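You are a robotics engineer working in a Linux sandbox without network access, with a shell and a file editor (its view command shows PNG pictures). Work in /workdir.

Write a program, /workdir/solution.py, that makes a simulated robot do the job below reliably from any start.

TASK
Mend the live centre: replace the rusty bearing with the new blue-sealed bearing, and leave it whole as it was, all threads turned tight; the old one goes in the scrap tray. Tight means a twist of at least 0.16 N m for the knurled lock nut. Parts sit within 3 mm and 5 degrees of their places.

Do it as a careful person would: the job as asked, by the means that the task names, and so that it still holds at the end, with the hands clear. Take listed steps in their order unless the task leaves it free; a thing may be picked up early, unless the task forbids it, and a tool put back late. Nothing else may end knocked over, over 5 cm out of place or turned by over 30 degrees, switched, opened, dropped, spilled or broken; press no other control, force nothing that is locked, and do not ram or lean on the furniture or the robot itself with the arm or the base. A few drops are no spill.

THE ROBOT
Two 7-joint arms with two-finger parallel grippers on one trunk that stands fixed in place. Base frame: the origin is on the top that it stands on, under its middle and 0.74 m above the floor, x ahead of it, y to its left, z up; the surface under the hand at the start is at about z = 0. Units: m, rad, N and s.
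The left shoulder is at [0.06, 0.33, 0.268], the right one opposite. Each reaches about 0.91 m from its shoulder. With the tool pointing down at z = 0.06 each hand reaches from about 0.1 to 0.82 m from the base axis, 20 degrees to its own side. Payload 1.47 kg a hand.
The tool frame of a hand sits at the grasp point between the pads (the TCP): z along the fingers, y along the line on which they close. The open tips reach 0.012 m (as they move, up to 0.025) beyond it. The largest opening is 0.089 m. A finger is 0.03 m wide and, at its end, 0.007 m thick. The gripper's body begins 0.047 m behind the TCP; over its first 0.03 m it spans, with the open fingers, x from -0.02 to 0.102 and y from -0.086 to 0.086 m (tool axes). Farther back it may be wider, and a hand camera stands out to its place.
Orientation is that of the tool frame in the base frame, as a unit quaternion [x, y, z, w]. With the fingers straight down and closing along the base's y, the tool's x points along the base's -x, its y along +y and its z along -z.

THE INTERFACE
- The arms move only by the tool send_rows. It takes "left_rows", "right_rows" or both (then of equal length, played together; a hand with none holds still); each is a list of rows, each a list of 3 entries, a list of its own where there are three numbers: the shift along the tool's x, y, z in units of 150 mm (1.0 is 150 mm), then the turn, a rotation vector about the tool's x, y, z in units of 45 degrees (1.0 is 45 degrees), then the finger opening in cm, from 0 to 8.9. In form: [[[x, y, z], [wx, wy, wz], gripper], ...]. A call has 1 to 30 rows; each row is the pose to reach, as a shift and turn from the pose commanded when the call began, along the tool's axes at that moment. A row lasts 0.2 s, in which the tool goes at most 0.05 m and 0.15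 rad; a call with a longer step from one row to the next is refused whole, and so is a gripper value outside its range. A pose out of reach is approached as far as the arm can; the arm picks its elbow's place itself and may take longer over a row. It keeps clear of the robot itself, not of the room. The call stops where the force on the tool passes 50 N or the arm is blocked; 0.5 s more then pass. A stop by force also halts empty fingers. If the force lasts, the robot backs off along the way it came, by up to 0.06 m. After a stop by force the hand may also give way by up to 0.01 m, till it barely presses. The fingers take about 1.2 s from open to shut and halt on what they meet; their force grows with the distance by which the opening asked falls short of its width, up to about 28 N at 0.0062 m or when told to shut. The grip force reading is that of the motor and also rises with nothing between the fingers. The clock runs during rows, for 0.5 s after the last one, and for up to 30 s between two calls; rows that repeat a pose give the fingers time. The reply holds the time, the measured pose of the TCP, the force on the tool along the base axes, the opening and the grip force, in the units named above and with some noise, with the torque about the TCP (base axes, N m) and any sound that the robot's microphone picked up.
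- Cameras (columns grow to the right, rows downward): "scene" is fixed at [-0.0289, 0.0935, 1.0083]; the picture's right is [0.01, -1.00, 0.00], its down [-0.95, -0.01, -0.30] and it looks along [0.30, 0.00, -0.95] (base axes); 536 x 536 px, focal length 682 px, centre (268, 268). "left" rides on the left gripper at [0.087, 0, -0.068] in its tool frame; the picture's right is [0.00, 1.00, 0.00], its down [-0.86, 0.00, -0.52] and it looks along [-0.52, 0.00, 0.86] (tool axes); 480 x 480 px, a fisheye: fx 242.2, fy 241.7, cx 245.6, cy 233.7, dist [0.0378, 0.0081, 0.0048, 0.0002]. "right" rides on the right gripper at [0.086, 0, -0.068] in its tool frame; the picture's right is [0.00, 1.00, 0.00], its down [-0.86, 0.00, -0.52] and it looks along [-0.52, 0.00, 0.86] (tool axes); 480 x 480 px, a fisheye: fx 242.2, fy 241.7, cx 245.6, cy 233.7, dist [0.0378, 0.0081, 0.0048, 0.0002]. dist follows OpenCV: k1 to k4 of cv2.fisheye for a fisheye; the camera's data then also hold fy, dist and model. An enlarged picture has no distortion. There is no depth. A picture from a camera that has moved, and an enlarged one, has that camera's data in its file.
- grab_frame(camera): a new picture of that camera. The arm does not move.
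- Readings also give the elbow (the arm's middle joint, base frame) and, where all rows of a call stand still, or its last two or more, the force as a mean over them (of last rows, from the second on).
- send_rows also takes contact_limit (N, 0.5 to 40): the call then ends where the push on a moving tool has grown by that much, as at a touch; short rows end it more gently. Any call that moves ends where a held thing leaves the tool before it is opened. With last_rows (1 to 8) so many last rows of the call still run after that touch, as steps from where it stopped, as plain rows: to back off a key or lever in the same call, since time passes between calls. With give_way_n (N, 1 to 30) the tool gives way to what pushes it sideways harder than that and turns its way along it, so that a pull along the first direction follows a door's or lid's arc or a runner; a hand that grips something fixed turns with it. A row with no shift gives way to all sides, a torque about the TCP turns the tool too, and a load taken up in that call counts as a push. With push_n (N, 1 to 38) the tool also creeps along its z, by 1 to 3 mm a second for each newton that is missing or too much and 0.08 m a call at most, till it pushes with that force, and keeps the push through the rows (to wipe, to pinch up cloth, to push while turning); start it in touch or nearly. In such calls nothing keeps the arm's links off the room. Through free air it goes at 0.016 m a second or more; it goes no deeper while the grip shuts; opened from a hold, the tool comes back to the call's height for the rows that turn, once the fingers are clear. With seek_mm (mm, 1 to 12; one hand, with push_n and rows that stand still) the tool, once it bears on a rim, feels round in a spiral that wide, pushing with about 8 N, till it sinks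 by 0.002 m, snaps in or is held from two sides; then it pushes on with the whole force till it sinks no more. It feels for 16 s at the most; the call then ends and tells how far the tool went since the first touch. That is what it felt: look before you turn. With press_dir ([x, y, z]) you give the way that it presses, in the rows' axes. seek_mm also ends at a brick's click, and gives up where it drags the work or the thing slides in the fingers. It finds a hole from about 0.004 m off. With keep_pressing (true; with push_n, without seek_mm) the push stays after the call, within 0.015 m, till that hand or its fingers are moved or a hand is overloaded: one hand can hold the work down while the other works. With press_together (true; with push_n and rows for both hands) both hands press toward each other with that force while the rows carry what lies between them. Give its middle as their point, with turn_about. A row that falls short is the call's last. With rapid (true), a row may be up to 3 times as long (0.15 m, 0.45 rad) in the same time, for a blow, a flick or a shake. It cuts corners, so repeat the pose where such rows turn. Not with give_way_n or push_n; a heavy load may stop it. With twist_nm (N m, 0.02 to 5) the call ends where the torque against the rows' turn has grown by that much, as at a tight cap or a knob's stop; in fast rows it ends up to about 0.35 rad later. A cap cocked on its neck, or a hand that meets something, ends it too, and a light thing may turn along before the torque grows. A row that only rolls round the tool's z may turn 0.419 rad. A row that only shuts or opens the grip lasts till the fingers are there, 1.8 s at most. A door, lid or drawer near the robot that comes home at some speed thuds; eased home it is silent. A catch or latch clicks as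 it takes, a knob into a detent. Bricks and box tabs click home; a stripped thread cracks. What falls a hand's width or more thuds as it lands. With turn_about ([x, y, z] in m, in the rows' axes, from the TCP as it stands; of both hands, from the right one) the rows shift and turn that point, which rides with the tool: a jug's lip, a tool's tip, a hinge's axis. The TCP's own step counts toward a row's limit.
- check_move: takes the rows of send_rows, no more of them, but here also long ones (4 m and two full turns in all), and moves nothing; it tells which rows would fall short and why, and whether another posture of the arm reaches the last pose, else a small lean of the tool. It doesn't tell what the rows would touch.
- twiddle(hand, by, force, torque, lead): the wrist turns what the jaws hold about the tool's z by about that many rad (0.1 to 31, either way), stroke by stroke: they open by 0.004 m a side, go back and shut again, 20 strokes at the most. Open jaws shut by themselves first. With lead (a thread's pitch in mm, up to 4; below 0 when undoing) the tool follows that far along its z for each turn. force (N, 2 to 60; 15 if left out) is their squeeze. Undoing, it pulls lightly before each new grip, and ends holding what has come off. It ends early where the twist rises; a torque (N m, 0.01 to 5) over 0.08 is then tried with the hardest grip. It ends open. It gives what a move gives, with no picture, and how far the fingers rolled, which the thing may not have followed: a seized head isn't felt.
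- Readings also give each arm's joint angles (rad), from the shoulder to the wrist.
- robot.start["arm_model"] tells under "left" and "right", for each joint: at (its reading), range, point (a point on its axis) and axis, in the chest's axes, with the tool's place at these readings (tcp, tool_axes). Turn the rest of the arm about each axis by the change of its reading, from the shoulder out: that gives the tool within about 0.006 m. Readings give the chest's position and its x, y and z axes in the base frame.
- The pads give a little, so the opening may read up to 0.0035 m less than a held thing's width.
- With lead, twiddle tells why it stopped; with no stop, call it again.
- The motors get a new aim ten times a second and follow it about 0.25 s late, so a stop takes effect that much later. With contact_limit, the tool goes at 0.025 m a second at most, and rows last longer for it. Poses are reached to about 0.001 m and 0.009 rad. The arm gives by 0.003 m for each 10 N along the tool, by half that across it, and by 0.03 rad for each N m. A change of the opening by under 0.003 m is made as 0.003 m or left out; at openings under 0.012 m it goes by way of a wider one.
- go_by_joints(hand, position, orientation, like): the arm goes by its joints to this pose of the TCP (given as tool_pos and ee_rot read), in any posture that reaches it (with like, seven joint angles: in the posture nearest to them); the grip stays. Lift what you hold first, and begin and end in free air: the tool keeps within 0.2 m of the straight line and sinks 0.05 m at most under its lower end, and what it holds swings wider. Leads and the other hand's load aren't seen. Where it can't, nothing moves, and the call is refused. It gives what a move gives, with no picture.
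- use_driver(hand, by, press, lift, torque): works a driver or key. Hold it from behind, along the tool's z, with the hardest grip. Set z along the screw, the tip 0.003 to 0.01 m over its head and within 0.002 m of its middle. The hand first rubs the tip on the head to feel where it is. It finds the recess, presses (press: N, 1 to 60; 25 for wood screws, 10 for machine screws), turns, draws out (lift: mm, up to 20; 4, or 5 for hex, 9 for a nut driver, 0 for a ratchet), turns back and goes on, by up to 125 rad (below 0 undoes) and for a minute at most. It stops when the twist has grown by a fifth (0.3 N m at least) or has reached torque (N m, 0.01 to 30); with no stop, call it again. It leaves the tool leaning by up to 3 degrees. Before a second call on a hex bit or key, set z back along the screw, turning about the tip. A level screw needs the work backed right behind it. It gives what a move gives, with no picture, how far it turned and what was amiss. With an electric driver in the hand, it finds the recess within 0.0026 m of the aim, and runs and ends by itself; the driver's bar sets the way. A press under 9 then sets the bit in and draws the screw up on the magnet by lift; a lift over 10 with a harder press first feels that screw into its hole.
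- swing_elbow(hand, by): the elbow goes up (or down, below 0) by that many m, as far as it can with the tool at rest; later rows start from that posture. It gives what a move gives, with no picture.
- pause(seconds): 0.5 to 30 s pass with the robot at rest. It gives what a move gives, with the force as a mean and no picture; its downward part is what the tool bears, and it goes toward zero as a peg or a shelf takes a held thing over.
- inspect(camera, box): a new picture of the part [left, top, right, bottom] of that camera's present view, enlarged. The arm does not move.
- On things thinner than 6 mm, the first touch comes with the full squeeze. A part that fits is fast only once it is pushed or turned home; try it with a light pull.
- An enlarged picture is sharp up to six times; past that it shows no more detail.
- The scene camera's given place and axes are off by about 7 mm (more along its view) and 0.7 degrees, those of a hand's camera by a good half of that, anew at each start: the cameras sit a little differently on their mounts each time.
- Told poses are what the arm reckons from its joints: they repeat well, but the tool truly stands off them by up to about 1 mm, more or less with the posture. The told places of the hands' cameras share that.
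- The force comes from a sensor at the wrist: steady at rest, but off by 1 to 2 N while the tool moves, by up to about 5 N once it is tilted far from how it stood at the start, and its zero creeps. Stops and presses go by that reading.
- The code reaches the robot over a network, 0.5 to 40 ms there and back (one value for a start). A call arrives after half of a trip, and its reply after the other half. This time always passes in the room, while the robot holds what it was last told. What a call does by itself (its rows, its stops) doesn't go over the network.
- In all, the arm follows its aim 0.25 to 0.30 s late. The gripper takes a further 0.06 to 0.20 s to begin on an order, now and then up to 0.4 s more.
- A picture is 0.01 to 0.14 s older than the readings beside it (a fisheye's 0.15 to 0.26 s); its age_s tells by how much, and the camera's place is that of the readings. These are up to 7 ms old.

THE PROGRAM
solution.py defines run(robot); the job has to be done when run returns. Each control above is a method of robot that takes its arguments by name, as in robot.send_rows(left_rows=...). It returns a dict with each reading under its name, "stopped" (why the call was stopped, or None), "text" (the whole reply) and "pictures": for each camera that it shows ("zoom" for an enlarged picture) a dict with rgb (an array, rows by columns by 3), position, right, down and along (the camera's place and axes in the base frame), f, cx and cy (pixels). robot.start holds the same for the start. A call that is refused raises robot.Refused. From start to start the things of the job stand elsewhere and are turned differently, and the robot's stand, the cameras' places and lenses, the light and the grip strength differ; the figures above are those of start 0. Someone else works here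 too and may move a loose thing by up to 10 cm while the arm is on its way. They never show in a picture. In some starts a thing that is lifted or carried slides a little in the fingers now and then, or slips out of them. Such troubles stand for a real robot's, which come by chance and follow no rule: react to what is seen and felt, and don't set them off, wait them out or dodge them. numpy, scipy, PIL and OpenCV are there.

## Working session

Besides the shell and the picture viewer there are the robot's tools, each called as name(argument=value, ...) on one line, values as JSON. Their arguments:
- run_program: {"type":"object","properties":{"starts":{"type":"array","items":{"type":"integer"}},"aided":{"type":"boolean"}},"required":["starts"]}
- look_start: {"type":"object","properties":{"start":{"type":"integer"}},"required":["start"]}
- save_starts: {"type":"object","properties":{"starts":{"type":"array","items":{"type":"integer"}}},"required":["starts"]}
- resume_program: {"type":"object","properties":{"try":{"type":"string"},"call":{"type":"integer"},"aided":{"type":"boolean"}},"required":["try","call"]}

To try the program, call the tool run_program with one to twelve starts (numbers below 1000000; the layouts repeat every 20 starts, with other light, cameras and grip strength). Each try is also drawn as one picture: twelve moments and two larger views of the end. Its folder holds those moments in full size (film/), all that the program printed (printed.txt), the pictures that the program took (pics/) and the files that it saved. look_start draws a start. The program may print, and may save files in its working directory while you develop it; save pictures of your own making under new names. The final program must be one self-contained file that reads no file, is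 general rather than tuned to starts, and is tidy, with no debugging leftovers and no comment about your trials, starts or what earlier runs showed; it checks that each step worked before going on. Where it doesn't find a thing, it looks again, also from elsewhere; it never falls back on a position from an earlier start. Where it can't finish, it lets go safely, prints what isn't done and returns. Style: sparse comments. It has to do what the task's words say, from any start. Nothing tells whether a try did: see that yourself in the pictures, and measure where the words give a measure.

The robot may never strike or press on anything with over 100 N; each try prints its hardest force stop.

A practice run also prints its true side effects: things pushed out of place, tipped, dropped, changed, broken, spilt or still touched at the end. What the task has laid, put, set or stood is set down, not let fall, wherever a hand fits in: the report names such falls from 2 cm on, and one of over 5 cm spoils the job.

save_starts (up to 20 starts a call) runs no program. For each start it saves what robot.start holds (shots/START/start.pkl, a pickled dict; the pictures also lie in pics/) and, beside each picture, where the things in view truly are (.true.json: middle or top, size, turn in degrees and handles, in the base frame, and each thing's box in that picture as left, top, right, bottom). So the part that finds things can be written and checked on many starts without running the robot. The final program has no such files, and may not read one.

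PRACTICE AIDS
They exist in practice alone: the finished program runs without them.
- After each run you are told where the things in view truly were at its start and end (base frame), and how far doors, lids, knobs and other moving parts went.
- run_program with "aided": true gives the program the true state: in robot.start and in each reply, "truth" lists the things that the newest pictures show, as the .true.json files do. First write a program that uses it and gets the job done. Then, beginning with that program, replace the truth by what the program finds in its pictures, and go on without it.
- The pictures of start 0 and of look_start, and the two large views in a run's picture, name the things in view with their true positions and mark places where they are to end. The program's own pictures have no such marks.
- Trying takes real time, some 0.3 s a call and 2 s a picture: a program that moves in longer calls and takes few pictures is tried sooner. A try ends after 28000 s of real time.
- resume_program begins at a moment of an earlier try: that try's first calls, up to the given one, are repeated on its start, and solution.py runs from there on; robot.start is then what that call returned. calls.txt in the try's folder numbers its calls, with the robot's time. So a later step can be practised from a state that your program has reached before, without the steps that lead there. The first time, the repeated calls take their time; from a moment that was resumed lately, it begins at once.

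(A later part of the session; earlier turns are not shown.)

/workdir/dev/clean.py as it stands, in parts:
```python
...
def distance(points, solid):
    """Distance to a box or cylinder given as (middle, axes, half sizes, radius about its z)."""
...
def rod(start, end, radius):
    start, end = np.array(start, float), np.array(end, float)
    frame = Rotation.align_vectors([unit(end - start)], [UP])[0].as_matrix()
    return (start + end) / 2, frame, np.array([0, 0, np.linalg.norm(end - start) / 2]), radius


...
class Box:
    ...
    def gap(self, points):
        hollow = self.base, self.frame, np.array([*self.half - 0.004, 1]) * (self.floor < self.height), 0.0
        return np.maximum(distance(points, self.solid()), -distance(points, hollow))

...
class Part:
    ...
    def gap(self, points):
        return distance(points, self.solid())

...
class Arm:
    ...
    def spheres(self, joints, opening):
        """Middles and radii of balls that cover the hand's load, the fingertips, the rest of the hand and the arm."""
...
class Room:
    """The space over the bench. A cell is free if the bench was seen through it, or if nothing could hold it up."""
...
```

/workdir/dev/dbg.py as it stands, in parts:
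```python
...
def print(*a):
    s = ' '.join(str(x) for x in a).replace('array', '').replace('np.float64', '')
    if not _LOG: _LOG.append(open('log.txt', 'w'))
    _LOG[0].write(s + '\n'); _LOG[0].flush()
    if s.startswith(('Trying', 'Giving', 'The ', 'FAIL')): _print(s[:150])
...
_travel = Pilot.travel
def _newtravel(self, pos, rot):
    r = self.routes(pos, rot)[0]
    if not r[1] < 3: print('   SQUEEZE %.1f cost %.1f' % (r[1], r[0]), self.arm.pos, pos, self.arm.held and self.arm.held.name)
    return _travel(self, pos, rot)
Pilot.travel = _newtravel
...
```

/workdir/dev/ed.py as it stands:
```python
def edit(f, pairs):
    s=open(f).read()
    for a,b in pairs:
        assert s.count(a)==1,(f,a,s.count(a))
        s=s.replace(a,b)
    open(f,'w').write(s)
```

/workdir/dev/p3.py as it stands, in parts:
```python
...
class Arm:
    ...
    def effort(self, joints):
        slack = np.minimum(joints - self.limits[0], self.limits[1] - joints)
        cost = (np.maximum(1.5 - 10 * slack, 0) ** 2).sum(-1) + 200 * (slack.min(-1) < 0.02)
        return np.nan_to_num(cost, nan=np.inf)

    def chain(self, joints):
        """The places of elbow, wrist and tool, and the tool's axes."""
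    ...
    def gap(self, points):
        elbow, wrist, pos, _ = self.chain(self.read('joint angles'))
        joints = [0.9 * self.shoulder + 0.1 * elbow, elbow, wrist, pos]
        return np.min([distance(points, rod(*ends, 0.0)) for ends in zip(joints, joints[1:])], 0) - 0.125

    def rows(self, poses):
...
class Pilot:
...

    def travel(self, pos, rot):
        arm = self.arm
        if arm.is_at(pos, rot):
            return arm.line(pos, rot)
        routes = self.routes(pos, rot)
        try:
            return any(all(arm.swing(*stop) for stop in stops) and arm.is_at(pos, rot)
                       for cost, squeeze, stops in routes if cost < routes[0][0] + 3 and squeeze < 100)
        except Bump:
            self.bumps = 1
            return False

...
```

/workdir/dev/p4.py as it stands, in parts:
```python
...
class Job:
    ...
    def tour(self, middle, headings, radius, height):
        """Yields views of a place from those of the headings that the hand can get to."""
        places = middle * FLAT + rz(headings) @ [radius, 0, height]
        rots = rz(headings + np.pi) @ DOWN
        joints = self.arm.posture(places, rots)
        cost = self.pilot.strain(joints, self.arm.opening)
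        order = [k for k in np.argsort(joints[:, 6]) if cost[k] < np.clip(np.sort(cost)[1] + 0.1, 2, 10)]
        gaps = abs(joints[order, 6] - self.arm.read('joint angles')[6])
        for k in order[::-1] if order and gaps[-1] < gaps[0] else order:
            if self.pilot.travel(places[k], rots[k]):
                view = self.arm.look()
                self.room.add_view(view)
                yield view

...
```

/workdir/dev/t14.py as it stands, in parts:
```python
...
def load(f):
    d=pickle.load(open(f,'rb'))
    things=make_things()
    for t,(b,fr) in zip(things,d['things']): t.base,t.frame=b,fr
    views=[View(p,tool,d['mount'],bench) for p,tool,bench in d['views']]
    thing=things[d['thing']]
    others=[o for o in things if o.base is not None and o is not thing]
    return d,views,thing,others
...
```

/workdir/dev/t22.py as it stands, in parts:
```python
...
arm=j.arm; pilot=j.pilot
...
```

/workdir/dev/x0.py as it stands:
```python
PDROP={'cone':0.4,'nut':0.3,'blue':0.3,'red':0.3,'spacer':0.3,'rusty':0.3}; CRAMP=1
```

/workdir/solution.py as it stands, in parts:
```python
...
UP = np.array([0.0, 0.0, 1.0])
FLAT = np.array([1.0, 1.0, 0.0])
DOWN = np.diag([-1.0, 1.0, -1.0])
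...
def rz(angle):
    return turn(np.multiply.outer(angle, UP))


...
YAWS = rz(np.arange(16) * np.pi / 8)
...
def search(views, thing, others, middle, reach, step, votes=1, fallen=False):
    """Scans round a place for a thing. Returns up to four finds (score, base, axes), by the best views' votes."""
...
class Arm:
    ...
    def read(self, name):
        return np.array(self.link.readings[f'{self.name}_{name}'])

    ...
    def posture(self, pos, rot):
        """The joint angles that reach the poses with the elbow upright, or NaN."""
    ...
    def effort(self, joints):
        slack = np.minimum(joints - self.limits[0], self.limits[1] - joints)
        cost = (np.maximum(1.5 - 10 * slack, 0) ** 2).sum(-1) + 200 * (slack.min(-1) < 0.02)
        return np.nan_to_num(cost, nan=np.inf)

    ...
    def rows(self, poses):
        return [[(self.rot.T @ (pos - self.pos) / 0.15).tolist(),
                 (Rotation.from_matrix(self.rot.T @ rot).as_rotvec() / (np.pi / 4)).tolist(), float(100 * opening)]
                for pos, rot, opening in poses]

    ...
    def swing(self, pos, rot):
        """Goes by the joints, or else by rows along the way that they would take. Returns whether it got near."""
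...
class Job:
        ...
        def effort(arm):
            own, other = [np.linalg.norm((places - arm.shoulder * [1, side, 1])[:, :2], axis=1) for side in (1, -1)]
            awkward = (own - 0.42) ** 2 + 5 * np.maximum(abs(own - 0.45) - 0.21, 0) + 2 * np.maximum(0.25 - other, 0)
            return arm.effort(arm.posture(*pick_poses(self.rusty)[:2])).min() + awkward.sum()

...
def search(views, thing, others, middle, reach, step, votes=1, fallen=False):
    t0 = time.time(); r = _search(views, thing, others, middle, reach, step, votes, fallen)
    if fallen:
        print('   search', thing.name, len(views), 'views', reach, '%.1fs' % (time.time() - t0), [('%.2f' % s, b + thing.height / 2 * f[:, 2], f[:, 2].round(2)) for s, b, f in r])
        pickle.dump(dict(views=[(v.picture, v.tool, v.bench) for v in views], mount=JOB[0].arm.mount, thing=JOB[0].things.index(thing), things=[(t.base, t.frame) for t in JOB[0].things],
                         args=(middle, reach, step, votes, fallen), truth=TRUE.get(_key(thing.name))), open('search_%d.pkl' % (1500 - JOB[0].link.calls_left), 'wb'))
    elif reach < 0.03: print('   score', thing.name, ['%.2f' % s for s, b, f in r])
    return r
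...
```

```bash
cd /workdir && for f in runs/0*_start{4,44,64,84,104,144,164}/log.txt; do [ -f $f ] && { echo == $f; grep -A12 "pick_up blue" $f | grep -E "hover|REFUSED" | head -3 | cut -c1-200; grep "hover left" $f | head -1; }; done 2>/dev/null
```

```text
== runs/023_start64/log.txt
   hover left [0.3016 0.5549 0.48  ] strain 0.00 q [-0.752 -0.365  0.002  1.665  0.     1.841  0.037]
== runs/024_start84/log.txt
   hover left [0.2382 0.6078 0.48  ] strain 0.11 q [-0.935 -0.361 -0.044  1.66  -0.017  1.845 -2.161]
== runs/026_start104/log.txt
      REFUSED go_by_joints it found no way there; nothing moved
      REFUSED go_by_joints it found no way there; nothing moved
      REFUSED go_by_joints it found no way there; nothing moved
   hover left [0.3555 0.5999 0.48  ] strain 0.00 q [-0.747 -0.136  0.005  1.452  0.002  1.826 -2.707]
== runs/033_start144/log.txt
      REFUSED go_by_joints it found no way there; nothing moved
      REFUSED go_by_joints it found no way there; nothing moved
   hover right [ 0.3785 -0.1263  0.1373] strain 0.00 q [ 0.501 -0.175  0.068  2.512  0.019  0.801 -1.016]
   hover left [0.3555 0.5999 0.48  ] strain 0.00 q [-0.714 -0.136 -0.024  1.45  -0.002  1.826 -1.915]
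== runs/034_start164/log.txt
   hover left [0.3555 0.5996 0.48  ] strain 0.00 q [-0.667 -0.138 -0.063  1.452 -0.007  1.826  0.447]
== runs/035_start164/log.txt
      REFUSED go_by_joints it found no way there; nothing moved
      REFUSED go_by_joints it found no way there; nothing moved
   hover right [0.2069 0.1562 0.1415] strain 0.00 q [ 1.147  0.075  0.059  2.346  0.908  0.469 -1.531]
   hover left [0.3555 0.5996 0.48  ] strain 0.00 q [-0.667 -0.138 -0.066  1.454 -0.005  1.824  0.443]
```

```bash
cd /workdir && cat dev/build.sh dev/seed.sh && cat > dev/x6.py <<'EOF'
import re
def run(robot):
    j = Job(robot); left, right = j.arms
    out = []
    for spot in ([0.3555, 0.5996, 0.48], [0.42, 0.45, 0.48], [0.1, 0.7, 0.48]):
        cost = [left.effort(left.posture(np.array(spot), r)) + abs(left.posture(np.array(spot), r) - left.read('joint angles')).max() for r in YAWS @ DOWN]
        left.swing(np.array(spot), (YAWS @ DOWN)[np.nanargmin(cost)])
        for yaw in np.arange(8) * np.pi / 4:
            rot = rz(yaw) @ DOWN
            home = np.array([0.3, 0.0, 0.3])
            if right.effort(right.posture(home, rot)) > 100: continue
            if not right.swing(home, rot): continue
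            for z in (0.03, 0.09, 0.14, 0.22, 0.33):
                for ang in (-1.35, -0.8, -0.3):
                    for opening in ((0.06, 0.0) if z == 0.14 and ang == -0.8 else (0.06,)):
                        d = np.array([np.cos(ang), np.sin(ang), 0])
                        poses = [(left.shoulder * FLAT + d * r + z * UP, rot, opening) for r in np.linspace(0.29, 0.087, 30)]
                        text = j.link('check_move', right_rows=right.rows(poses))['text']
                        m = re.search(r'\(row (\d+): ([^;]*);', text)
                        out.append(dict(left=left.read('joint angles'), yaw=yaw, z=z, ang=ang, opening=opening, row=m and int(m.group(1)), why=m and m.group(2), poses=poses))
    pickle.dump(dict(out=out, start={k: v for k, v in robot.start.items() if k != 'pictures'}), open('probe.pkl', 'wb'))
EOF
dev/seed.sh "X=1" dev/x6.py; tail -3 solution.py
```

```text
#!/bin/bash
cd /workdir
cat dev/p1.py dev/p2.py dev/p3.py dev/p4.py > dev/clean.py
if [ "$1" = clean ]; then cp dev/clean.py solution.py; else cat dev/clean.py dev/dbg.py $@ > solution.py; fi
python3 -c "import solution" && wc -l solution.py
#!/bin/bash
cd /workdir; echo "$1" > dev/x0.py; dev/build.sh dev/x0.py ${2:-dev/x1.py}
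1484 solution.py
                        m = re.search(r'\(row (\d+): ([^;]*);', text)
                        out.append(dict(left=left.read('joint angles'), yaw=yaw, z=z, ang=ang, opening=opening, row=m and int(m.group(1)), why=m and m.group(2), poses=poses))
    pickle.dump(dict(out=out, start={k: v for k, v in robot.start.items() if k != 'pictures'}), open('probe.pkl', 'wb'))
```

run_program(starts=[164])

```text
start 164: the program crashed; ended at 42 s after 275 calls; force stops 1, the hardest at 50 N; side effects: none; picture: runs/036_start164/film.png
truly, at the start (base frame, m): blue-sealed bearing middle [0.187, 0.207, 0.006], turned 82.0 degrees; cone head middle [0.26, 0.16, 0.076], turned -90.0 degrees; centre scrap top [0.26, -0.14, 0.004], turned -90.0 degrees; leaflet middle [0.547, 0.143, 0.133], turned -83.0 degrees; scrap tray middle [0.26, -0.14, 0.014], turned -90.0 degrees
truly, at the end (base frame, m): blue-sealed bearing middle [0.187, 0.207, 0.006], turned 82.0 degrees; cone head middle [0.26, 0.16, 0.076], turned -90.0 degrees; centre scrap top [0.26, -0.14, 0.004], turned -90.0 degrees; scrap tray middle [0.26, -0.14, 0.014], turned -90.0 degrees; leaflet middle [0.547, 0.143, 0.133], turned -83.0 degrees; blue valve middle [0.27, -0.31, 0.038], turned -90.0 degrees
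Traceback (most recent call last):
  File "solution.py", line 1470, in run
    left.swing(np.array(spot), (YAWS @ DOWN)[np.nanargmin(cost)])
    ~~~~~~~~~~^^^^^^^^^^^^^^^^^^^^^^^^^^^^^^^^^^^^^^^^^^^^^^^^^^^
  File "solution.py", line 595, in swing
    return self.got_near(pos, rot)
           ~~~~~~~~~~~~~^^^^^^^^^^
  File "solution.py", line 581, in got_near
    raise Bump
<run_path>.Bump
```

```bash
cd /workdir && sed -i 's/(\[0.3555, 0.5996, 0.48\], \[0.42, 0.45, 0.48\], \[0.1, 0.7, 0.48\])/([0.3555, 0.5996, 0.48], [0.44, 0.40, 0.48], [0.2382, 0.6078, 0.48])/; s/^    pickle.dump(dict(out/        pickle.dump(dict(out/' dev/x6.py && dev/seed.sh "X=1" dev/x6.py; tail -3 solution.py
```

```text
1484 solution.py
                        m = re.search(r'\(row (\d+): ([^;]*);', text)
                        out.append(dict(left=left.read('joint angles'), yaw=yaw, z=z, ang=ang, opening=opening, row=m and int(m.group(1)), why=m and m.group(2), poses=poses))
        pickle.dump(dict(out=out, start={k: v for k, v in robot.start.items() if k != 'pictures'}), open('probe.pkl', 'wb'))
```

run_program(starts=[164], aided=true)

```text
start 164: the program ran to its end; ended at 61 s after 411 calls; force stops 0; side effects: none; picture: runs/037_start164/film.png
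truly, at the start (base frame, m): blue-sealed bearing middle [0.187, 0.207, 0.006], turned 82.0 degrees; cone head middle [0.26, 0.16, 0.076], turned -90.0 degrees; centre scrap top [0.26, -0.14, 0.004], turned -90.0 degrees; leaflet middle [0.547, 0.143, 0.133], turned -83.0 degrees; scrap tray middle [0.26, -0.14, 0.014], turned -90.0 degrees
truly, at the end (base frame, m): blue-sealed bearing middle [0.187, 0.207, 0.006], turned 82.0 degrees; cone head middle [0.26, 0.16, 0.076], turned -90.0 degrees; centre scrap top [0.26, -0.14, 0.004], turned -90.0 degrees; scrap tray middle [0.26, -0.14, 0.014], turned -90.0 degrees; leaflet middle [0.547, 0.143, 0.133], turned -83.0 degrees; blue valve middle [0.27, -0.31, 0.038], turned -90.0 degrees
```

```bash
cd /workdir && cat > dev/t29.py <<'EOF'
import sys,os,pickle
exec(open('/workdir/dev/clean.py').read())
np.set_printoptions(precision=3,suppress=True,linewidth=200)
d=pickle.load(open('/workdir/runs/037_start164/probe.pkl','rb'))
class R: start=d['start']; Refused=Exception
j=Job(R()); left,right=j.arms
room=Room(np.array([0.26,0.16,0]),j.arms)
last=None
rows=[]
for o in d['out']:
    j.link.readings['left_joint angles']=o['left']
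    if o['row'] is None: k=None
    else: k=o['row']-1
    key=(round(o['left'][0],2),round(np.degrees(o['yaw'])))
    if key!=last: print(); print('left q1 %.2f yaw %4d:'%key,end=' ')
    last=key
    if k is None: print('  none',end=''); continue
    pos,rot,op=o['poses'][k]
    q=right.posture(pos,rot)
    if np.isnan(q).any() or 'other arm' not in o['why'] or k==0: print('     -',end=''); continue
    m,r=right.spheres(q,op)
    g=np.minimum(left.gap(m),np.min([distance(m,s) for s in room.solids],0))-r
    print(' %3.0f/%-2d'%(1000*g.min(),np.argmin(g)),end='')
    rows.append((o,k,q))
print(); print(set(o['why'] for o in d['out']))
EOF
python3 dev/t29.py
```

```text
left q1 -0.78 yaw    0:  -19/16   1/16  -7/16  -5/15   1/16  -5/12  -7/10  -3/12  -3/12 -17/12  13/10 -23/12 -26/12  12/9  -21/12 -47/12
left q1 -0.78 yaw   45:  -19/16   1/16 -14/16  -5/15   1/16  -1/16  -5/15   4/10   4/10 -16/16 -16/10  26/10 -19/10  -7/10   1/9  -43/10
left q1 -0.78 yaw   90:  -19/16   1/16  -7/16 -12/15   1/16  -8/16  -1/13   7/16   7/16 -16/16  -9/13  -3/10   6/10 -22/13  -3/10 -11/9 
left q1 -0.78 yaw  135:  -19/16   1/16 -21/16  -5/15   1/16 -22/16  -5/15  10/13  10/13 -16/16  -9/13   3/13 -20/13  -7/13 -33/13 -36/16
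left q1 -0.78 yaw  180:  -19/16   1/16 -21/16  -5/15   1/16 -22/16  -1/7    7/16   7/16  -9/16  13/7    2/7  -24/13  12/6  -13/7  -48/16
left q1 -0.78 yaw  225:  -19/16   1/16 -21/16  -5/15  15/16 -22/16  -5/15  10/7   10/7  -16/16  -9/7   26/7  -26/7   -7/7    1/6  -50/7 
left q1 -0.78 yaw  270:      -   1/16  -7/16 -10/12   1/16  -1/16 -19/12  -6/12  -6/12  -9/16 -21/12 -21/12   6/7  -27/12 -30/12 -11/6 
left q1 -0.78 yaw  315:  -19/16  -7/12  -7/16  -5/15 -10/12     - -31/12  -6/12  -6/12 -42/12 -50/12 -12/12 -66/12 -41/12 -41/12 -76/12
left q1 -0.20 yaw    0:    1/16 -27/16     -   1/16 -27/16     -   5/10   2/12   2/12 -47/12  20/10  -5/12 -72/12   3/9  -29/12 -86/16
left q1 -0.20 yaw   45:    1/16     -     -   1/16     -     -   8/16 -14/10 -14/10 -41/15  11/10 -16/10 -46/10   4/10 -21/16 -103/16
left q1 -0.20 yaw   90:    1/16 -27/16     -   1/16 -27/16     -  18/13 -20/15 -20/15 -34/15   4/13   4/10 -35/10 -24/13 -33/16 -90/16
left q1 -0.20 yaw  135:    1/16 -27/16 -41/16   1/16 -27/16 -48/16  15/16  -9/13  -9/13 -48/15  11/13 -32/13 -53/13 -24/13 -57/16 -107/16
left q1 -0.20 yaw  180:    1/16 -27/16 -41/16  15/16 -27/16 -48/16  11/7   -6/15  -6/15 -41/15  20/7  -18/7  -71/13   3/6  -57/16 -115/16
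left q1 -0.20 yaw  225:    1/16     -     -   8/16 -20/16     -  15/16 -20/7  -20/7  -41/15  11/7  -16/7  -59/7    4/7  -21/16 -115/16
left q1 -0.20 yaw  270:   -1/12 -27/16     -  -7/12 -13/16     -  -8/12 -20/12 -20/12 -34/15  -8/12 -20/12 -35/7  -43/12 -37/12 -90/16
left q1 -0.20 yaw  315:    1/16     -     -   1/16     -     - -12/12 -40/12 -40/12 -49/12  -7/12 -47/12 -81/12 -27/12 -61/12 -107/16
left q1 -0.99 yaw    0:      -   0/16   3/16 -10/16   5/16  -8/12 -16/16  -7/12  -7/12  -5/12  -6/10 -23/12 -11/12   3/10 -35/12 -49/12
left q1 -0.99 yaw   45:  -38/16   0/16   3/16 -10/16   5/16   3/15 -16/16   3/10   3/10   3/17 -17/16  25/10 -16/10 -23/10   6/9  -28/9 
left q1 -0.99 yaw   90:  -38/16   0/16   3/16 -10/16   5/16   3/15 -16/16   4/16   4/16   0/10  -4/16   1/10  22/10 -40/13  -4/10  -4/9 
left q1 -0.99 yaw  135:  -38/16   0/16   3/16 -10/16   5/16  -4/15 -16/16   9/13   9/13   3/17 -11/16   1/13 -16/13 -33/13 -28/13 -10/16
left q1 -0.99 yaw  180:      -   0/16   3/16 -10/16   5/16  -4/15 -16/16   4/16   4/16  13/13  -6/7    2/7   -7/13   3/7   -5/13 -42/13
left q1 -0.99 yaw  225:  -38/16   0/16   3/16 -10/16   5/16  -4/15 -16/16  15/7   15/7   -3/17 -11/16  25/7  -16/7  -23/7    6/6  -35/6 
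left q1 -0.99 yaw  270:      -   0/16   3/16 -10/16   5/16   9/17 -38/12  -4/12  -4/12   6/7  -33/12 -18/12  22/7  -42/12  -9/12  -4/6 
left q1 -0.99 yaw  315:  -31/16  -7/12   3/16 -10/16  -7/12  -4/15 -31/12 -13/12 -13/12 -29/12 -53/12  -6/12 -54/12 -66/12 -43/12 -44/12
{'the arm would meet the other arm', "the arm would meet the robot's body"}
```

```bash
cd /workdir && cat >> dev/t29.py <<'EOF'
from scipy.optimize import minimize
data=[]
for o,k,q in rows:
    mid=(o['poses'][k][0]+o['poses'][k-1][0])/2
    m,r=right.spheres(right.posture(mid,o['poses'][k][1]),o['opening'])
    el,wr,pos,_=left.chain(o['left'])
    h=left.sign*o['left'][0]
    data.append((m,r,el,wr,pos,np.array([np.sin(h),-np.cos(h),0]),o))
def seg(p,a,b):
    t=np.clip((p-a)@(b-a)/((b-a)@(b-a)),0,1); return np.linalg.norm(p-a-t[:,None]*(b-a),axis=1)
def gaps(x):
    out=[]
    for m,r,el,wr,pos,ax,o in data:
        s=left.shoulder
        g=np.min([seg(m,s+x[0]*ax+x[3]*UP,el+x[1]*ax)-x[2],seg(m,el,wr)-x[4],seg(m,wr,pos)-x[4]],0)
        out.append((g-r).min())
    return np.array(out)*1000
def loss(x):
    g=gaps(x); return np.mean(np.where(g>0,8*g**2,np.minimum(g**2,30*abs(g))))
print(len(data))
for x0 in ([0,0,0.125,0.03,0.125],[0.04,0.02,0.1,0,0.1]):
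    g=gaps(x0); print(x0,np.percentile(g,[0,5,25,50,75,95,100]))
    r=minimize(loss,x0,method='Nelder-Mead',options=dict(maxfev=500)); g=gaps(r.x); print(r.x,r.fun,np.percentile(g,[0,5,25,50,75,95,100]))
EOF
python3 dev/t29.py | tail -5
```

```text
362
[0, 0, 0.125, 0.03, 0.125] [-113.415  -53.529  -20.362   -4.34     4.679   15.185   29.486]
[ 0.071  0.054  0.068  0.008 -1.193] 281.28901055771126 [-51.994 -30.6   -15.622  -8.867  -0.635   7.491  19.803]
[0.04, 0.02, 0.1, 0, 0.1] [-88.415 -48.769 -26.93  -15.024  -7.096   1.794  12.801]
[ 0.072  0.054  0.068  0.008 -0.018] 281.28788482782466 [-51.729 -30.61  -15.654  -8.882  -0.625   7.557  19.826]
```

```bash
cd /workdir && sed -i '/^for x0 in/,$d' dev/t29.py && cat >> dev/t29.py <<'EOF'
for x0 in ([0.06,0.06,0.08,0,0.125],[0.06,0.06,0.085,0,0.125],[0.05,0.05,0.09,0,0.125],[0.07,0.07,0.075,0,0.125],[0.06,0.03,0.09,0,0.125],[0.06,0.0,0.095,0,0.125],[0.07,0.0,0.09,0,0.125]):
    g=gaps(x0); print(x0,np.percentile(g,[0,5,25,50,75,95,100]))
    print('   ',[(round(d[6]['left'][0],1),round(np.degrees(d[6]['yaw'])),d[6]['z'],d[6]['ang'],round(v)) for d,v in zip(data,g) if v>9][:8])
EOF
python3 dev/t29.py | tail -14 | sed 's/np.float64//g'
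```

```text
[0.06, 0.06, 0.08, 0, 0.125] [-113.415  -44.865  -23.375  -12.951   -7.655    0.653   13.69 ]
    [((-0.8), 0, 0.22, -1.35, 10), ((-0.8), 0, 0.33, -1.35, 12), ((-0.8), 45, 0.22, -0.8, 12), ((-0.8), 180, 0.22, -1.35, 10), ((-0.8), 180, 0.33, -1.35, 12), ((-0.8), 225, 0.22, -0.8, 12), ((-1.0), 45, 0.22, -0.8, 14), ((-1.0), 90, 0.22, -0.3, 9)]
[0.06, 0.06, 0.085, 0, 0.125] [-113.415  -49.546  -28.375  -17.951  -12.655   -4.347    8.69 ]
    []
[0.05, 0.05, 0.09, 0, 0.125] [-113.415  -50.46   -25.676  -14.912   -8.625   -0.625   13.178]
    [((-0.8), 0, 0.33, -1.35, 10), ((-0.8), 45, 0.22, -0.8, 12), ((-0.8), 180, 0.33, -1.35, 10), ((-0.8), 225, 0.22, -0.8, 12), ((-1.0), 45, 0.22, -0.8, 13), ((-1.0), 225, 0.22, -0.8, 13)]
[0.07, 0.07, 0.075, 0, 0.125] [-113.415  -46.971  -24.235  -15.934  -11.53    -2.023   10.388]
    [((-0.8), 0, 0.33, -1.35, 10), ((-0.8), 180, 0.33, -1.35, 10), ((-1.0), 45, 0.22, -0.8, 9), ((-1.0), 225, 0.22, -0.8, 9)]
[0.06, 0.03, 0.09, 0, 0.125] [-113.415  -49.542  -29.739  -19.178  -13.778   -4.561    9.635]
    [((-0.8), 0, 0.33, -1.35, 10), ((-0.8), 180, 0.33, -1.35, 10)]
[0.06, 0.0, 0.095, 0, 0.125] [-113.415  -51.831  -32.989  -23.524  -17.033   -3.454   11.528]
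    [((-0.8), 0, 0.33, -1.35, 12), ((-0.8), 180, 0.33, -1.35, 12), ((-1.0), 0, 0.33, -1.35, 9), ((-1.0), 180, 0.33, -1.35, 9)]
[0.07, 0.0, 0.09, 0, 0.125] [-113.415  -48.475  -34.14   -27.646  -18.981   -5.195   11.128]
    [((-0.8), 0, 0.33, -1.35, 11), ((-0.8), 180, 0.33, -1.35, 11), ((-1.0), 0, 0.33, -1.35, 10), ((-1.0), 180, 0.33, -1.35, 10)]
```

```bash
cd /workdir && for k in 1 2 3 4; do cp dev/p$k.py dev/p${k}_v6.py; done && python3 - <<'EOF'
exec(open('dev/ed.py').read())
edit('dev/p3.py',[("""        elbow, wrist, pos, _ = self.chain(self.read('joint angles'))
        joints = [0.9 * self.shoulder + 0.1 * elbow, elbow, wrist, pos]
        return np.min([distance(points, rod(*ends, 0.0)) for ends in zip(joints, joints[1:])], 0) - 0.125
""","""        \"\"\"How far the points are from where the robot stops the other arm. The upper arm bulges inward.\"\"\"
        joints = self.read('joint angles')
        elbow, wrist, pos, _ = self.chain(joints)
        inward = rz(self.sign * joints[0]) @ [0, 0.06 * self.sign, 0]
        links = (self.shoulder + inward, elbow + inward, 0.082), (elbow, wrist, 0.11), (wrist, pos, 0.125)
        return np.min([distance(points, rod(start, end, 0.0)) - radius for start, end, radius in links], 0)
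"""),
("return np.nan_to_num(cost, nan=np.inf)","return np.nan_to_num(cost, nan=1e4)")])
EOF
dev/build.sh; ls runs/035_start164/state_5*; python3 dev/t22.py 035_start164 661 "j.blue.base=np.array([0.187,0.207,0]); j.arm.opening=0.06; j.hover_to_pick(j.blue)" 12 | cut -c1-250
```

```text
1465 solution.py
runs/035_start164/state_514.pkl
runs/035_start164/state_521.pkl
runs/035_start164/state_533.pkl
runs/035_start164/state_540.pkl
runs/035_start164/state_554.pkl
at [0.0518 0.1327 0.33  ] [ 1.562 -0.056  0.024  1.813  0.     1.388 -2.053] None [('plate', array([0.2601, 0.1596, 0.    ])), ('scrap tray', array([ 0.2595, -0.1407,  0.    ])), ('spindle', array([0.2601, 0.1596, 0.    ])), ('cone head', array([0.07
walls [(array([-0.0029,  1.    ,  0.    ]), np.float64(0.7092690185324053)), (array([ 0.0029, -1.    , -0.    ]), np.float64(0.9910117508702254)), (array([ 1.    ,  0.0029, -0.    ]), np.float64(0.7098000279074506))]
7.24 (0.0 0.0 6.9) [0.1889 0.207  0.0278] pitch -0.20 [1.23 0.43 0.   1.73 0.22 1.06 1.12] |  effort 0.0
7.94 (0.0 0.0 7.6) [0.1829 0.207  0.0278] pitch -0.20 [1.24 0.42 0.   1.74 0.22 1.06 1.12] |  effort 0.0
8.42 (0.5 0.0 7.6) [0.1949 0.207  0.0278] pitch -0.20 [1.22 0.43 0.   1.72 0.21 1.07 1.11] | spindle:s10:5 effort 0.0
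8.48 (0.3 0.3 7.6) [0.1832 0.2054 0.0278] pitch -0.20 [1.26 0.49 0.   1.62 0.16 1.17 0.79] | spindle:s10:7 effort 0.0
8.59 (0.0 0.1 8.2) [0.1779 0.207  0.0278] pitch -0.20 [1.25 0.42 0.   1.75 0.22 1.05 1.13] |  effort 0.0
8.89 (1.7 0.0 6.9) [0.1887 0.2077 0.0278] pitch -0.20 [1.25 0.51 0.   1.6  0.16 1.18 0.78] | plate:s4:5 plate:s8:10 spindle:s9:6 spindle:s10:3 effort 0.0
9.30 (0.0 0.8 8.2) [0.1785 0.2035 0.0278] pitch -0.20 [1.26 0.48 0.   1.63 0.17 1.16 0.79] | spindle:s10:10 effort 0.0
10.10 (1.6 0.0 8.2) [0.1999 0.207  0.0278] pitch -0.20 [1.21 0.44 0.   1.71 0.21 1.07 1.1 ] | plate:s4:6 spindle:s10:1 effort 0.0
10.21 (0.8 0.0 9.1) [0.18   0.207  0.0292] pitch -0.40 [1.14 0.52 0.   1.6  0.38 1.23 0.97] | spindle:s10:3 spindle:s11:10 effort 0.0
10.25 (0.3 2.3 7.6) [0.1832 0.2054 0.0278] pitch 0.20 [ 1.26  0.49  0.    1.62  0.16  1.17 -2.35] | spindle:s7:7 effort 0.0
10.53 (1.7 0.0 8.5) [0.185  0.207  0.0292] pitch -0.40 [1.13 0.52 0.   1.59 0.38 1.23 0.96] | spindle:s10:-1 effort 0.0
10.72 (1.7 2.1 6.9) [0.1887 0.2077 0.0278] pitch 0.20 [ 1.25  0.51  0.    1.6   0.16  1.18 -2.36] | plate:s1:5 plate:s5:10 spindle:s6:6 spindle:s7:3 effort 0.0
0 max 217.94 mean 60.63 14 other:s7:-6 other:s8:9 other:s9:7 other:s10:-8 other:s11:-55 other:s12:-105 other:s14:-18 other:s15:-19 other:s16:-16 solid4:s12:-18 effort 0.0
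0.17 max 199.54 mean 28.48 14 other:s7:-3 other:s8:10 other:s9:10 other:s10:-5 other:s11:-52 other:s12:-102 other:s14:-15 other:s15:-16 other:s16:-14 solid4:s12:-4 effort 0.0
0.2 max 185.15 mean 26.95 14 other:s7:-0 other:s10:-3 other:s11:-50 other:s12:-100 other:s14:-13 other:s15:-14 other:s16:-11 solid4:s12:10 effort 0.0
0.25 max 169.25 mean 25.04 14 other:s7:3 other:s10:-0 other:s11:-46 other:s12:-97 other:s14:-10 other:s15:-11 other:s16:-8 effort 0.0
0.33 max 163.04 mean 23.80 14 other:s7:4 other:s10:1 other:s11:-45 other:s12:-96 other:s14:-9 other:s15:-9 other:s16:-5 effort 0.0
0.42 max 160.05 mean 15.99 44 other:s7:3 other:s10:-1 other:s11:-47 other:s12:-97 other:s14:-10 other:s15:3 effort 0.0
```

```bash
cd /workdir && python3 - <<'EOF'
exec(open('dev/ed.py').read())
edit('dev/p3.py',[("    def travel(self, pos, rot):","    def travel(self, pos, rot, limit=100):"),("and squeeze < 100)","and squeeze < limit)")])
edit('dev/p4.py',[("if self.pilot.travel(places[k], rots[k]):","if self.pilot.travel(places[k], rots[k], 25):")])
edit('dev/dbg.py',[("def _newtravel(self, pos, rot):","def _newtravel(self, pos, rot, *a):"),("return _travel(self, pos, rot)","return _travel(self, pos, rot, *a)")])
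EOF
dev/build.sh
```

```text
1465 solution.py
```

run_program(starts=[184,204,181,185,187,188,192,254,198,186,189,193])

```text
start 184: the program ran to its end; ended at 662 s after 393 calls; force stops 0; side effects: none; picture: runs/038_start184/film.png
truly, at the start (base frame, m): blue-sealed bearing middle [0.187, 0.207, 0.006], turned 82.0 degrees; cone head middle [0.26, 0.16, 0.076], turned -90.0 degrees; centre scrap top [0.26, -0.14, 0.004], turned -90.0 degrees; leaflet middle [0.547, 0.143, 0.133], turned -83.0 degrees; scrap tray middle [0.26, -0.14, 0.014], turned -90.0 degrees
truly, at the end (base frame, m): blue-sealed bearing middle [0.26, 0.16, 0.042], turned 125.0 degrees; cone head middle [0.26, 0.16, 0.076], turned 0.0 degrees; rusty bearing middle [0.261, -0.139, 0.01], turned -112.0 degrees; centre scrap top [0.26, -0.14, 0.004], turned -90.0 degrees; leaflet middle [0.547, 0.143, 0.133], turned -83.0 degrees; scrap tray middle [0.26, -0.14, 0.014], turned -90.0 degrees
Trying again: the fingers have not closed on the lock nut as they should.
The lock nut has taken 0.33 N m.
The live centre is mended.

start 204: the program ran to its end; ended at 603 s after 346 calls; force stops 0; side effects: none; picture: runs/038_start204/film.png
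truly, at the start (base frame, m): blue-sealed bearing middle [0.187, 0.207, 0.006], turned 82.0 degrees; cone head middle [0.26, 0.16, 0.076], turned -90.0 degrees; centre scrap top [0.26, -0.14, 0.004], turned -90.0 degrees; leaflet middle [0.547, 0.143, 0.133], turned -83.0 degrees; scrap tray middle [0.26, -0.14, 0.014], turned -90.0 degrees
truly, at the end (base frame, m): blue-sealed bearing middle [0.26, 0.16, 0.042], turned 81.0 degrees; cone head middle [0.261, 0.16, 0.076], turned 0.0 degrees; rusty bearing middle [0.261, -0.14, 0.01], turned -116.0 degrees; centre scrap top [0.26, -0.14, 0.004], turned -90.0 degrees; leaflet middle [0.547, 0.143, 0.133], turned -83.0 degrees; scrap tray middle [0.26, -0.14, 0.014], turned -90.0 degrees
The lock nut has taken 0.39 N m.
The live centre is mended.

start 181: the program ran to its end; ended at 609 s after 346 calls; force stops 0; side effects: none; picture: runs/038_start181/film.png
truly, at the start (base frame, m): blue-sealed bearing middle [0.122, 0.196, 0.006], turned -32.0 degrees; cone head middle [0.26, 0.16, 0.076], turned -90.0 degrees; centre scrap top [0.26, -0.14, 0.004], turned -90.0 degrees; leaflet middle [0.501, 0.111, 0.133], turned -85.0 degrees; scrap tray middle [0.26, -0.14, 0.014], turned -90.0 degrees
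truly, at the end (base frame, m): blue-sealed bearing middle [0.26, 0.16, 0.042], turned -78.0 degrees; cone head middle [0.26, 0.16, 0.076], turned 90.0 degrees; rusty bearing middle [0.26, -0.139, 0.01], turned -113.0 degrees; centre scrap top [0.26, -0.14, 0.004], turned -90.0 degrees; leaflet middle [0.501, 0.111, 0.133], turned -85.0 degrees; scrap tray middle [0.26, -0.14, 0.014], turned -90.0 degrees
The lock nut has taken 0.37 N m.
The live centre is mended.

start 185: the program ran to its end; ended at 629 s after 348 calls; force stops 0; side effects: none; picture: runs/038_start185/film.png
truly, at the start (base frame, m): blue-sealed bearing middle [0.102, 0.205, 0.006], turned 125.0 degrees; cone head middle [0.21, 0.01, 0.076], turned -90.0 degrees; centre scrap top [0.21, -0.29, 0.004], turned -90.0 degrees; leaflet middle [0.508, 0.06, 0.133], turned -85.0 degrees; scrap tray middle [0.21, -0.29, 0.014], turned -90.0 degrees; blue valve middle [0.22, -0.46, 0.038], turned -90.0 degrees
truly, at the end (base frame, m): blue-sealed bearing middle [0.21, 0.01, 0.042], turned 57.0 degrees; cone head middle [0.21, 0.011, 0.076], turned -90.0 degrees; rusty bearing middle [0.208, -0.289, 0.01], turned -179.0 degrees; centre scrap top [0.21, -0.29, 0.004], turned -90.0 degrees; leaflet middle [0.508, 0.06, 0.133], turned -85.0 degrees; scrap tray middle [0.21, -0.29, 0.014], turned -90.0 degrees
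The lock nut has taken 0.34 N m.
The live centre is mended.

start 187: the program ran to its end; ended at 586 s after 336 calls; force stops 0; side effects: none; picture: runs/038_start187/film.png
truly, at the start (base frame, m): blue-sealed bearing middle [0.038, 0.796, 0.006], turned -71.0 degrees; cone head middle [0.21, 0.51, 0.076], turned -90.0 degrees; centre scrap top [0.21, 0.21, 0.004], turned -90.0 degrees; leaflet middle [0.489, -0.18, 0.133], turned -90.0 degrees; blue valve middle [0.22, 0.04, 0.038], turned -90.0 degrees; red valve middle [0.22, -0.02, 0.038], turned -90.0 degrees; yellow valve middle [0.22, -0.08, 0.038], turned -90.0 degrees; valve block middle [0.22, -0.02, 0.008], turned -90.0 degrees
truly, at the end (base frame, m): blue-sealed bearing middle [0.21, 0.51, 0.042], turned -162.0 degrees; brass spacer middle [0.21, 0.51, 0.057], turned -158.0 degrees; red-sealed bearing middle [0.21, 0.51, 0.072], turned -158.0 degrees; cone head middle [0.21, 0.509, 0.076], turned -113.0 degrees; knurled lock nut middle [0.21, 0.51, 0.084], turned 46.0 degrees; rusty bearing middle [0.212, 0.21, 0.01], turned 157.0 degrees; centre scrap top [0.21, 0.21, 0.004], turned -90.0 degrees; leaflet middle [0.444, 0.559, 0.133], turned -98.0 degrees; scrap tray middle [0.21, 0.21, 0.014], turned -90.0 degrees; leaflet middle [0.489, -0.18, 0.133], turned -90.0 degrees
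The lock nut has taken 0.42 N m.
The live centre is mended.

start 188: the program ran to its end; ended at 599 s after 345 calls; force stops 0; side effects: none; picture: runs/038_start188/film.png
truly, at the start (base frame, m): blue-sealed bearing middle [0.163, 0.048, 0.006], turned -150.0 degrees; cone head middle [0.21, -0.09, 0.076], turned -90.0 degrees; centre scrap top [0.21, -0.39, 0.004], turned -90.0 degrees; leaflet middle [0.475, -0.079, 0.133], turned -106.0 degrees; blue valve middle [0.22, -0.56, 0.038], turned -90.0 degrees; red valve middle [0.22, -0.62, 0.038], turned -90.0 degrees; yellow valve middle [0.22, -0.68, 0.038], turned -90.0 degrees; valve block middle [0.22, -0.62, 0.008], turned -90.0 degrees; leaflet middle [0.489, -0.78, 0.133], turned -90.0 degrees; scrap tray middle [0.21, -0.39, 0.014], turned -90.0 degrees
truly, at the end (base frame, m): blue-sealed bearing middle [0.21, -0.09, 0.042], turned -173.0 degrees; cone head middle [0.21, -0.089, 0.076], turned -135.0 degrees; rusty bearing middle [0.21, -0.391, 0.01], turned 112.0 degrees; centre scrap top [0.21, -0.391, 0.004], turned -90.0 degrees; leaflet middle [0.475, -0.079, 0.133], turned -106.0 degrees; scrap tray middle [0.21, -0.391, 0.014], turned -90.0 degrees
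Trying again: the lock nut has slipped out.
The lock nut has taken 0.44 N m.
The live centre is mended.

start 192: the program ran to its end; ended at 580 s after 335 calls; force stops 0; side effects: none; picture: runs/038_start192/film.png
truly, at the start (base frame, m): blue-sealed bearing middle [0.186, 0.07, 0.006], turned 159.0 degrees; cone head middle [0.21, -0.09, 0.076], turned -90.0 degrees; centre scrap top [0.21, -0.39, 0.004], turned -90.0 degrees; leaflet middle [0.474, -0.064, 0.133], turned -106.0 degrees; blue valve middle [0.22, -0.56, 0.038], turned -90.0 degrees; red valve middle [0.22, -0.62, 0.038], turned -90.0 degrees; leaflet middle [0.489, -0.78, 0.133], turned -90.0 degrees; yellow valve middle [0.22, -0.68, 0.038], turned -90.0 degrees; valve block middle [0.22, -0.62, 0.008], turned -90.0 degrees; scrap tray middle [0.21, -0.39, 0.014], turned -90.0 degrees
truly, at the end (base frame, m): blue-sealed bearing middle [0.21, -0.09, 0.042], turned 158.0 degrees; cone head middle [0.211, -0.09, 0.076], turned -158.0 degrees; rusty bearing middle [0.211, -0.391, 0.01], turned 90.0 degrees; centre scrap top [0.21, -0.391, 0.004], turned -90.0 degrees; leaflet middle [0.474, -0.064, 0.133], turned -106.0 degrees; scrap tray middle [0.21, -0.391, 0.014], turned -90.0 degrees
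The lock nut has taken 0.33 N m.
The live centre is mended.

start 254: the program ran to its end; ended at 1012 s after 662 calls; force stops 0; side effects: none; picture: runs/038_start254/film.png
truly, at the start (base frame, m): blue-sealed bearing middle [0.044, 0.141, 0.006], turned 24.0 degrees; cone head middle [0.141, -0.057, 0.076], turned -45.0 degrees; centre scrap top [0.354, -0.269, 0.004], turned -45.0 degrees; leaflet middle [0.355, 0.022, 0.133], turned -35.0 degrees; blue valve middle [0.481, -0.382, 0.038], turned -45.0 degrees; red valve middle [0.523, -0.424, 0.038], turned -45.0 degrees; yellow valve middle [0.566, -0.466, 0.038], turned -45.0 degrees; valve block middle [0.523, -0.424, 0.008], turned -45.0 degrees; scrap tray middle [0.354, -0.269, 0.014], turned -45.0 degrees
truly, at the end (base frame, m): cone head middle [0.142, -0.057, 0.076], turned 23.0 degrees; rusty bearing middle [0.354, -0.269, 0.01], turned -23.0 degrees; centre scrap top [0.354, -0.269, 0.004], turned -45.0 degrees; leaflet middle [0.355, 0.022, 0.133], turned -35.0 degrees; scrap tray middle [0.354, -0.269, 0.014], turned -45.0 degrees
Trying again: the hand cannot get there.
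Trying again: the fingers met something on the way to the blue bearing.
Trying again: the fingers have not closed on the blue bearing as they should.
Trying again: the spacer has slipped out.
Trying again: the red bearing has slipped out.
The lock nut has taken 0.33 N m.
The live centre is mended.

start 198: the program ran to its end; ended at 661 s after 395 calls; force stops 0; side effects: none; picture: runs/038_start198/film.png
truly, at the start (base frame, m): blue-sealed bearing middle [0.23, 0.402, 0.006], turned 118.0 degrees; cone head middle [0.26, 0.16, 0.076], turned -90.0 degrees; centre scrap top [0.26, -0.14, 0.004], turned -90.0 degrees; leaflet middle [0.516, 0.045, 0.133], turned -89.0 degrees; scrap tray middle [0.26, -0.14, 0.014], turned -90.0 degrees
truly, at the end (base frame, m): blue-sealed bearing middle [0.26, 0.16, 0.042], turned 53.0 degrees; brass spacer middle [0.26, 0.159, 0.057], turned -158.0 degrees; red-sealed bearing middle [0.26, 0.16, 0.072], turned -136.0 degrees; cone head middle [0.261, 0.16, 0.076], turned -112.0 degrees; knurled lock nut middle [0.26, 0.16, 0.084], turned 4.0 degrees; rusty bearing middle [0.26, -0.141, 0.01], turned -135.0 degrees; centre scrap top [0.26, -0.141, 0.004], turned -90.0 degrees; leaflet middle [0.516, 0.045, 0.133], turned -89.0 degrees; scrap tray middle [0.26, -0.141, 0.014], turned -90.0 degrees
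Trying again: the fingers have not closed on the red bearing as they should.
The lock nut has taken 0.48 N m.
The live centre is mended.

start 186: the program ran to its end; ended at 564 s after 320 calls; force stops 0; side effects: none; picture: runs/038_start186/film.png
truly, at the start (base frame, m): blue-sealed bearing middle [0.3, 0.215, 0.006], turned 130.0 degrees; cone head middle [0.21, 0.01, 0.076], turned -90.0 degrees; centre scrap top [0.21, -0.29, 0.004], turned -90.0 degrees; leaflet middle [0.532, 0.034, 0.133], turned -97.0 degrees; scrap tray middle [0.21, -0.29, 0.014], turned -90.0 degrees
truly, at the end (base frame, m): blue-sealed bearing middle [0.21, 0.01, 0.042], turned 126.0 degrees; brass spacer middle [0.21, 0.01, 0.057], turned -114.0 degrees; red-sealed bearing middle [0.21, 0.01, 0.072], turned -111.0 degrees; cone head middle [0.21, 0.011, 0.076], turned -54.0 degrees; knurled lock nut middle [0.21, 0.01, 0.084], turned -2.0 degrees; rusty bearing middle [0.209, -0.285, 0.01], turned -159.0 degrees; centre scrap top [0.21, -0.284, 0.004], turned -90.0 degrees; leaflet middle [0.532, 0.034, 0.133], turned -97.0 degrees; scrap tray middle [0.21, -0.284, 0.014], turned -90.0 degrees
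The lock nut has taken 0.37 N m.
The live centre is mended.

start 189: the program ran to its end; ended at 574 s after 324 calls; force stops 0; side effects: none; picture: runs/038_start189/film.png
truly, at the start (base frame, m): blue-sealed bearing middle [0.028, 0.704, 0.006], turned 102.0 degrees; cone head middle [0.21, 0.51, 0.076], turned -90.0 degrees; centre scrap top [0.21, 0.21, 0.004], turned -90.0 degrees; leaflet middle [0.489, -0.18, 0.133], turned -90.0 degrees; red valve middle [0.22, -0.02, 0.038], turned -90.0 degrees; blue valve middle [0.22, 0.04, 0.038], turned -90.0 degrees; yellow valve middle [0.22, -0.08, 0.038], turned -90.0 degrees; valve block middle [0.22, -0.02, 0.008], turned -90.0 degrees
truly, at the end (base frame, m): cone head middle [0.21, 0.509, 0.076], turned -135.0 degrees; rusty bearing middle [0.21, 0.209, 0.01], turned -68.0 degrees; centre scrap top [0.21, 0.21, 0.004], turned -90.0 degrees; leaflet middle [0.382, 0.494, 0.133], turned -90.0 degrees; scrap tray middle [0.21, 0.21, 0.014], turned -90.0 degrees; leaflet middle [0.489, -0.18, 0.133], turned -90.0 degrees
The lock nut has taken 0.44 N m.
The live centre is mended.

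start 193: the program ran to its end; ended at 569 s after 339 calls; force stops 0; side effects: none; picture: runs/038_start193/film.png
truly, at the start (base frame, m): blue-sealed bearing middle [0.335, 0.047, 0.006], turned -162.0 degrees; cone head middle [0.26, 0.16, 0.076], turned -90.0 degrees; centre scrap top [0.26, -0.14, 0.004], turned -90.0 degrees; leaflet middle [0.554, 0.171, 0.133], turned -99.0 degrees; scrap tray middle [0.26, -0.14, 0.014], turned -90.0 degrees; blue valve middle [0.27, -0.31, 0.038], turned -90.0 degrees
truly, at the end (base frame, m): blue-sealed bearing middle [0.26, 0.16, 0.042], turned -143.0 degrees; brass spacer middle [0.26, 0.16, 0.057], turned -179.0 degrees; red-sealed bearing middle [0.26, 0.16, 0.072], turned -112.0 degrees; cone head middle [0.26, 0.161, 0.076], turned 157.0 degrees; knurled lock nut middle [0.26, 0.16, 0.084], turned -14.0 degrees; rusty bearing middle [0.26, -0.14, 0.01], turned 157.0 degrees; centre scrap top [0.26, -0.14, 0.004], turned -90.0 degrees; leaflet middle [0.554, 0.171, 0.133], turned -99.0 degrees; scrap tray middle [0.26, -0.14, 0.014], turned -90.0 degrees; leaflet middle [0.539, -0.53, 0.133], turned -90.0 degrees
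Trying again: the red bearing has slipped out.
The lock nut has taken 0.37 N m.
The live centre is mended.
```

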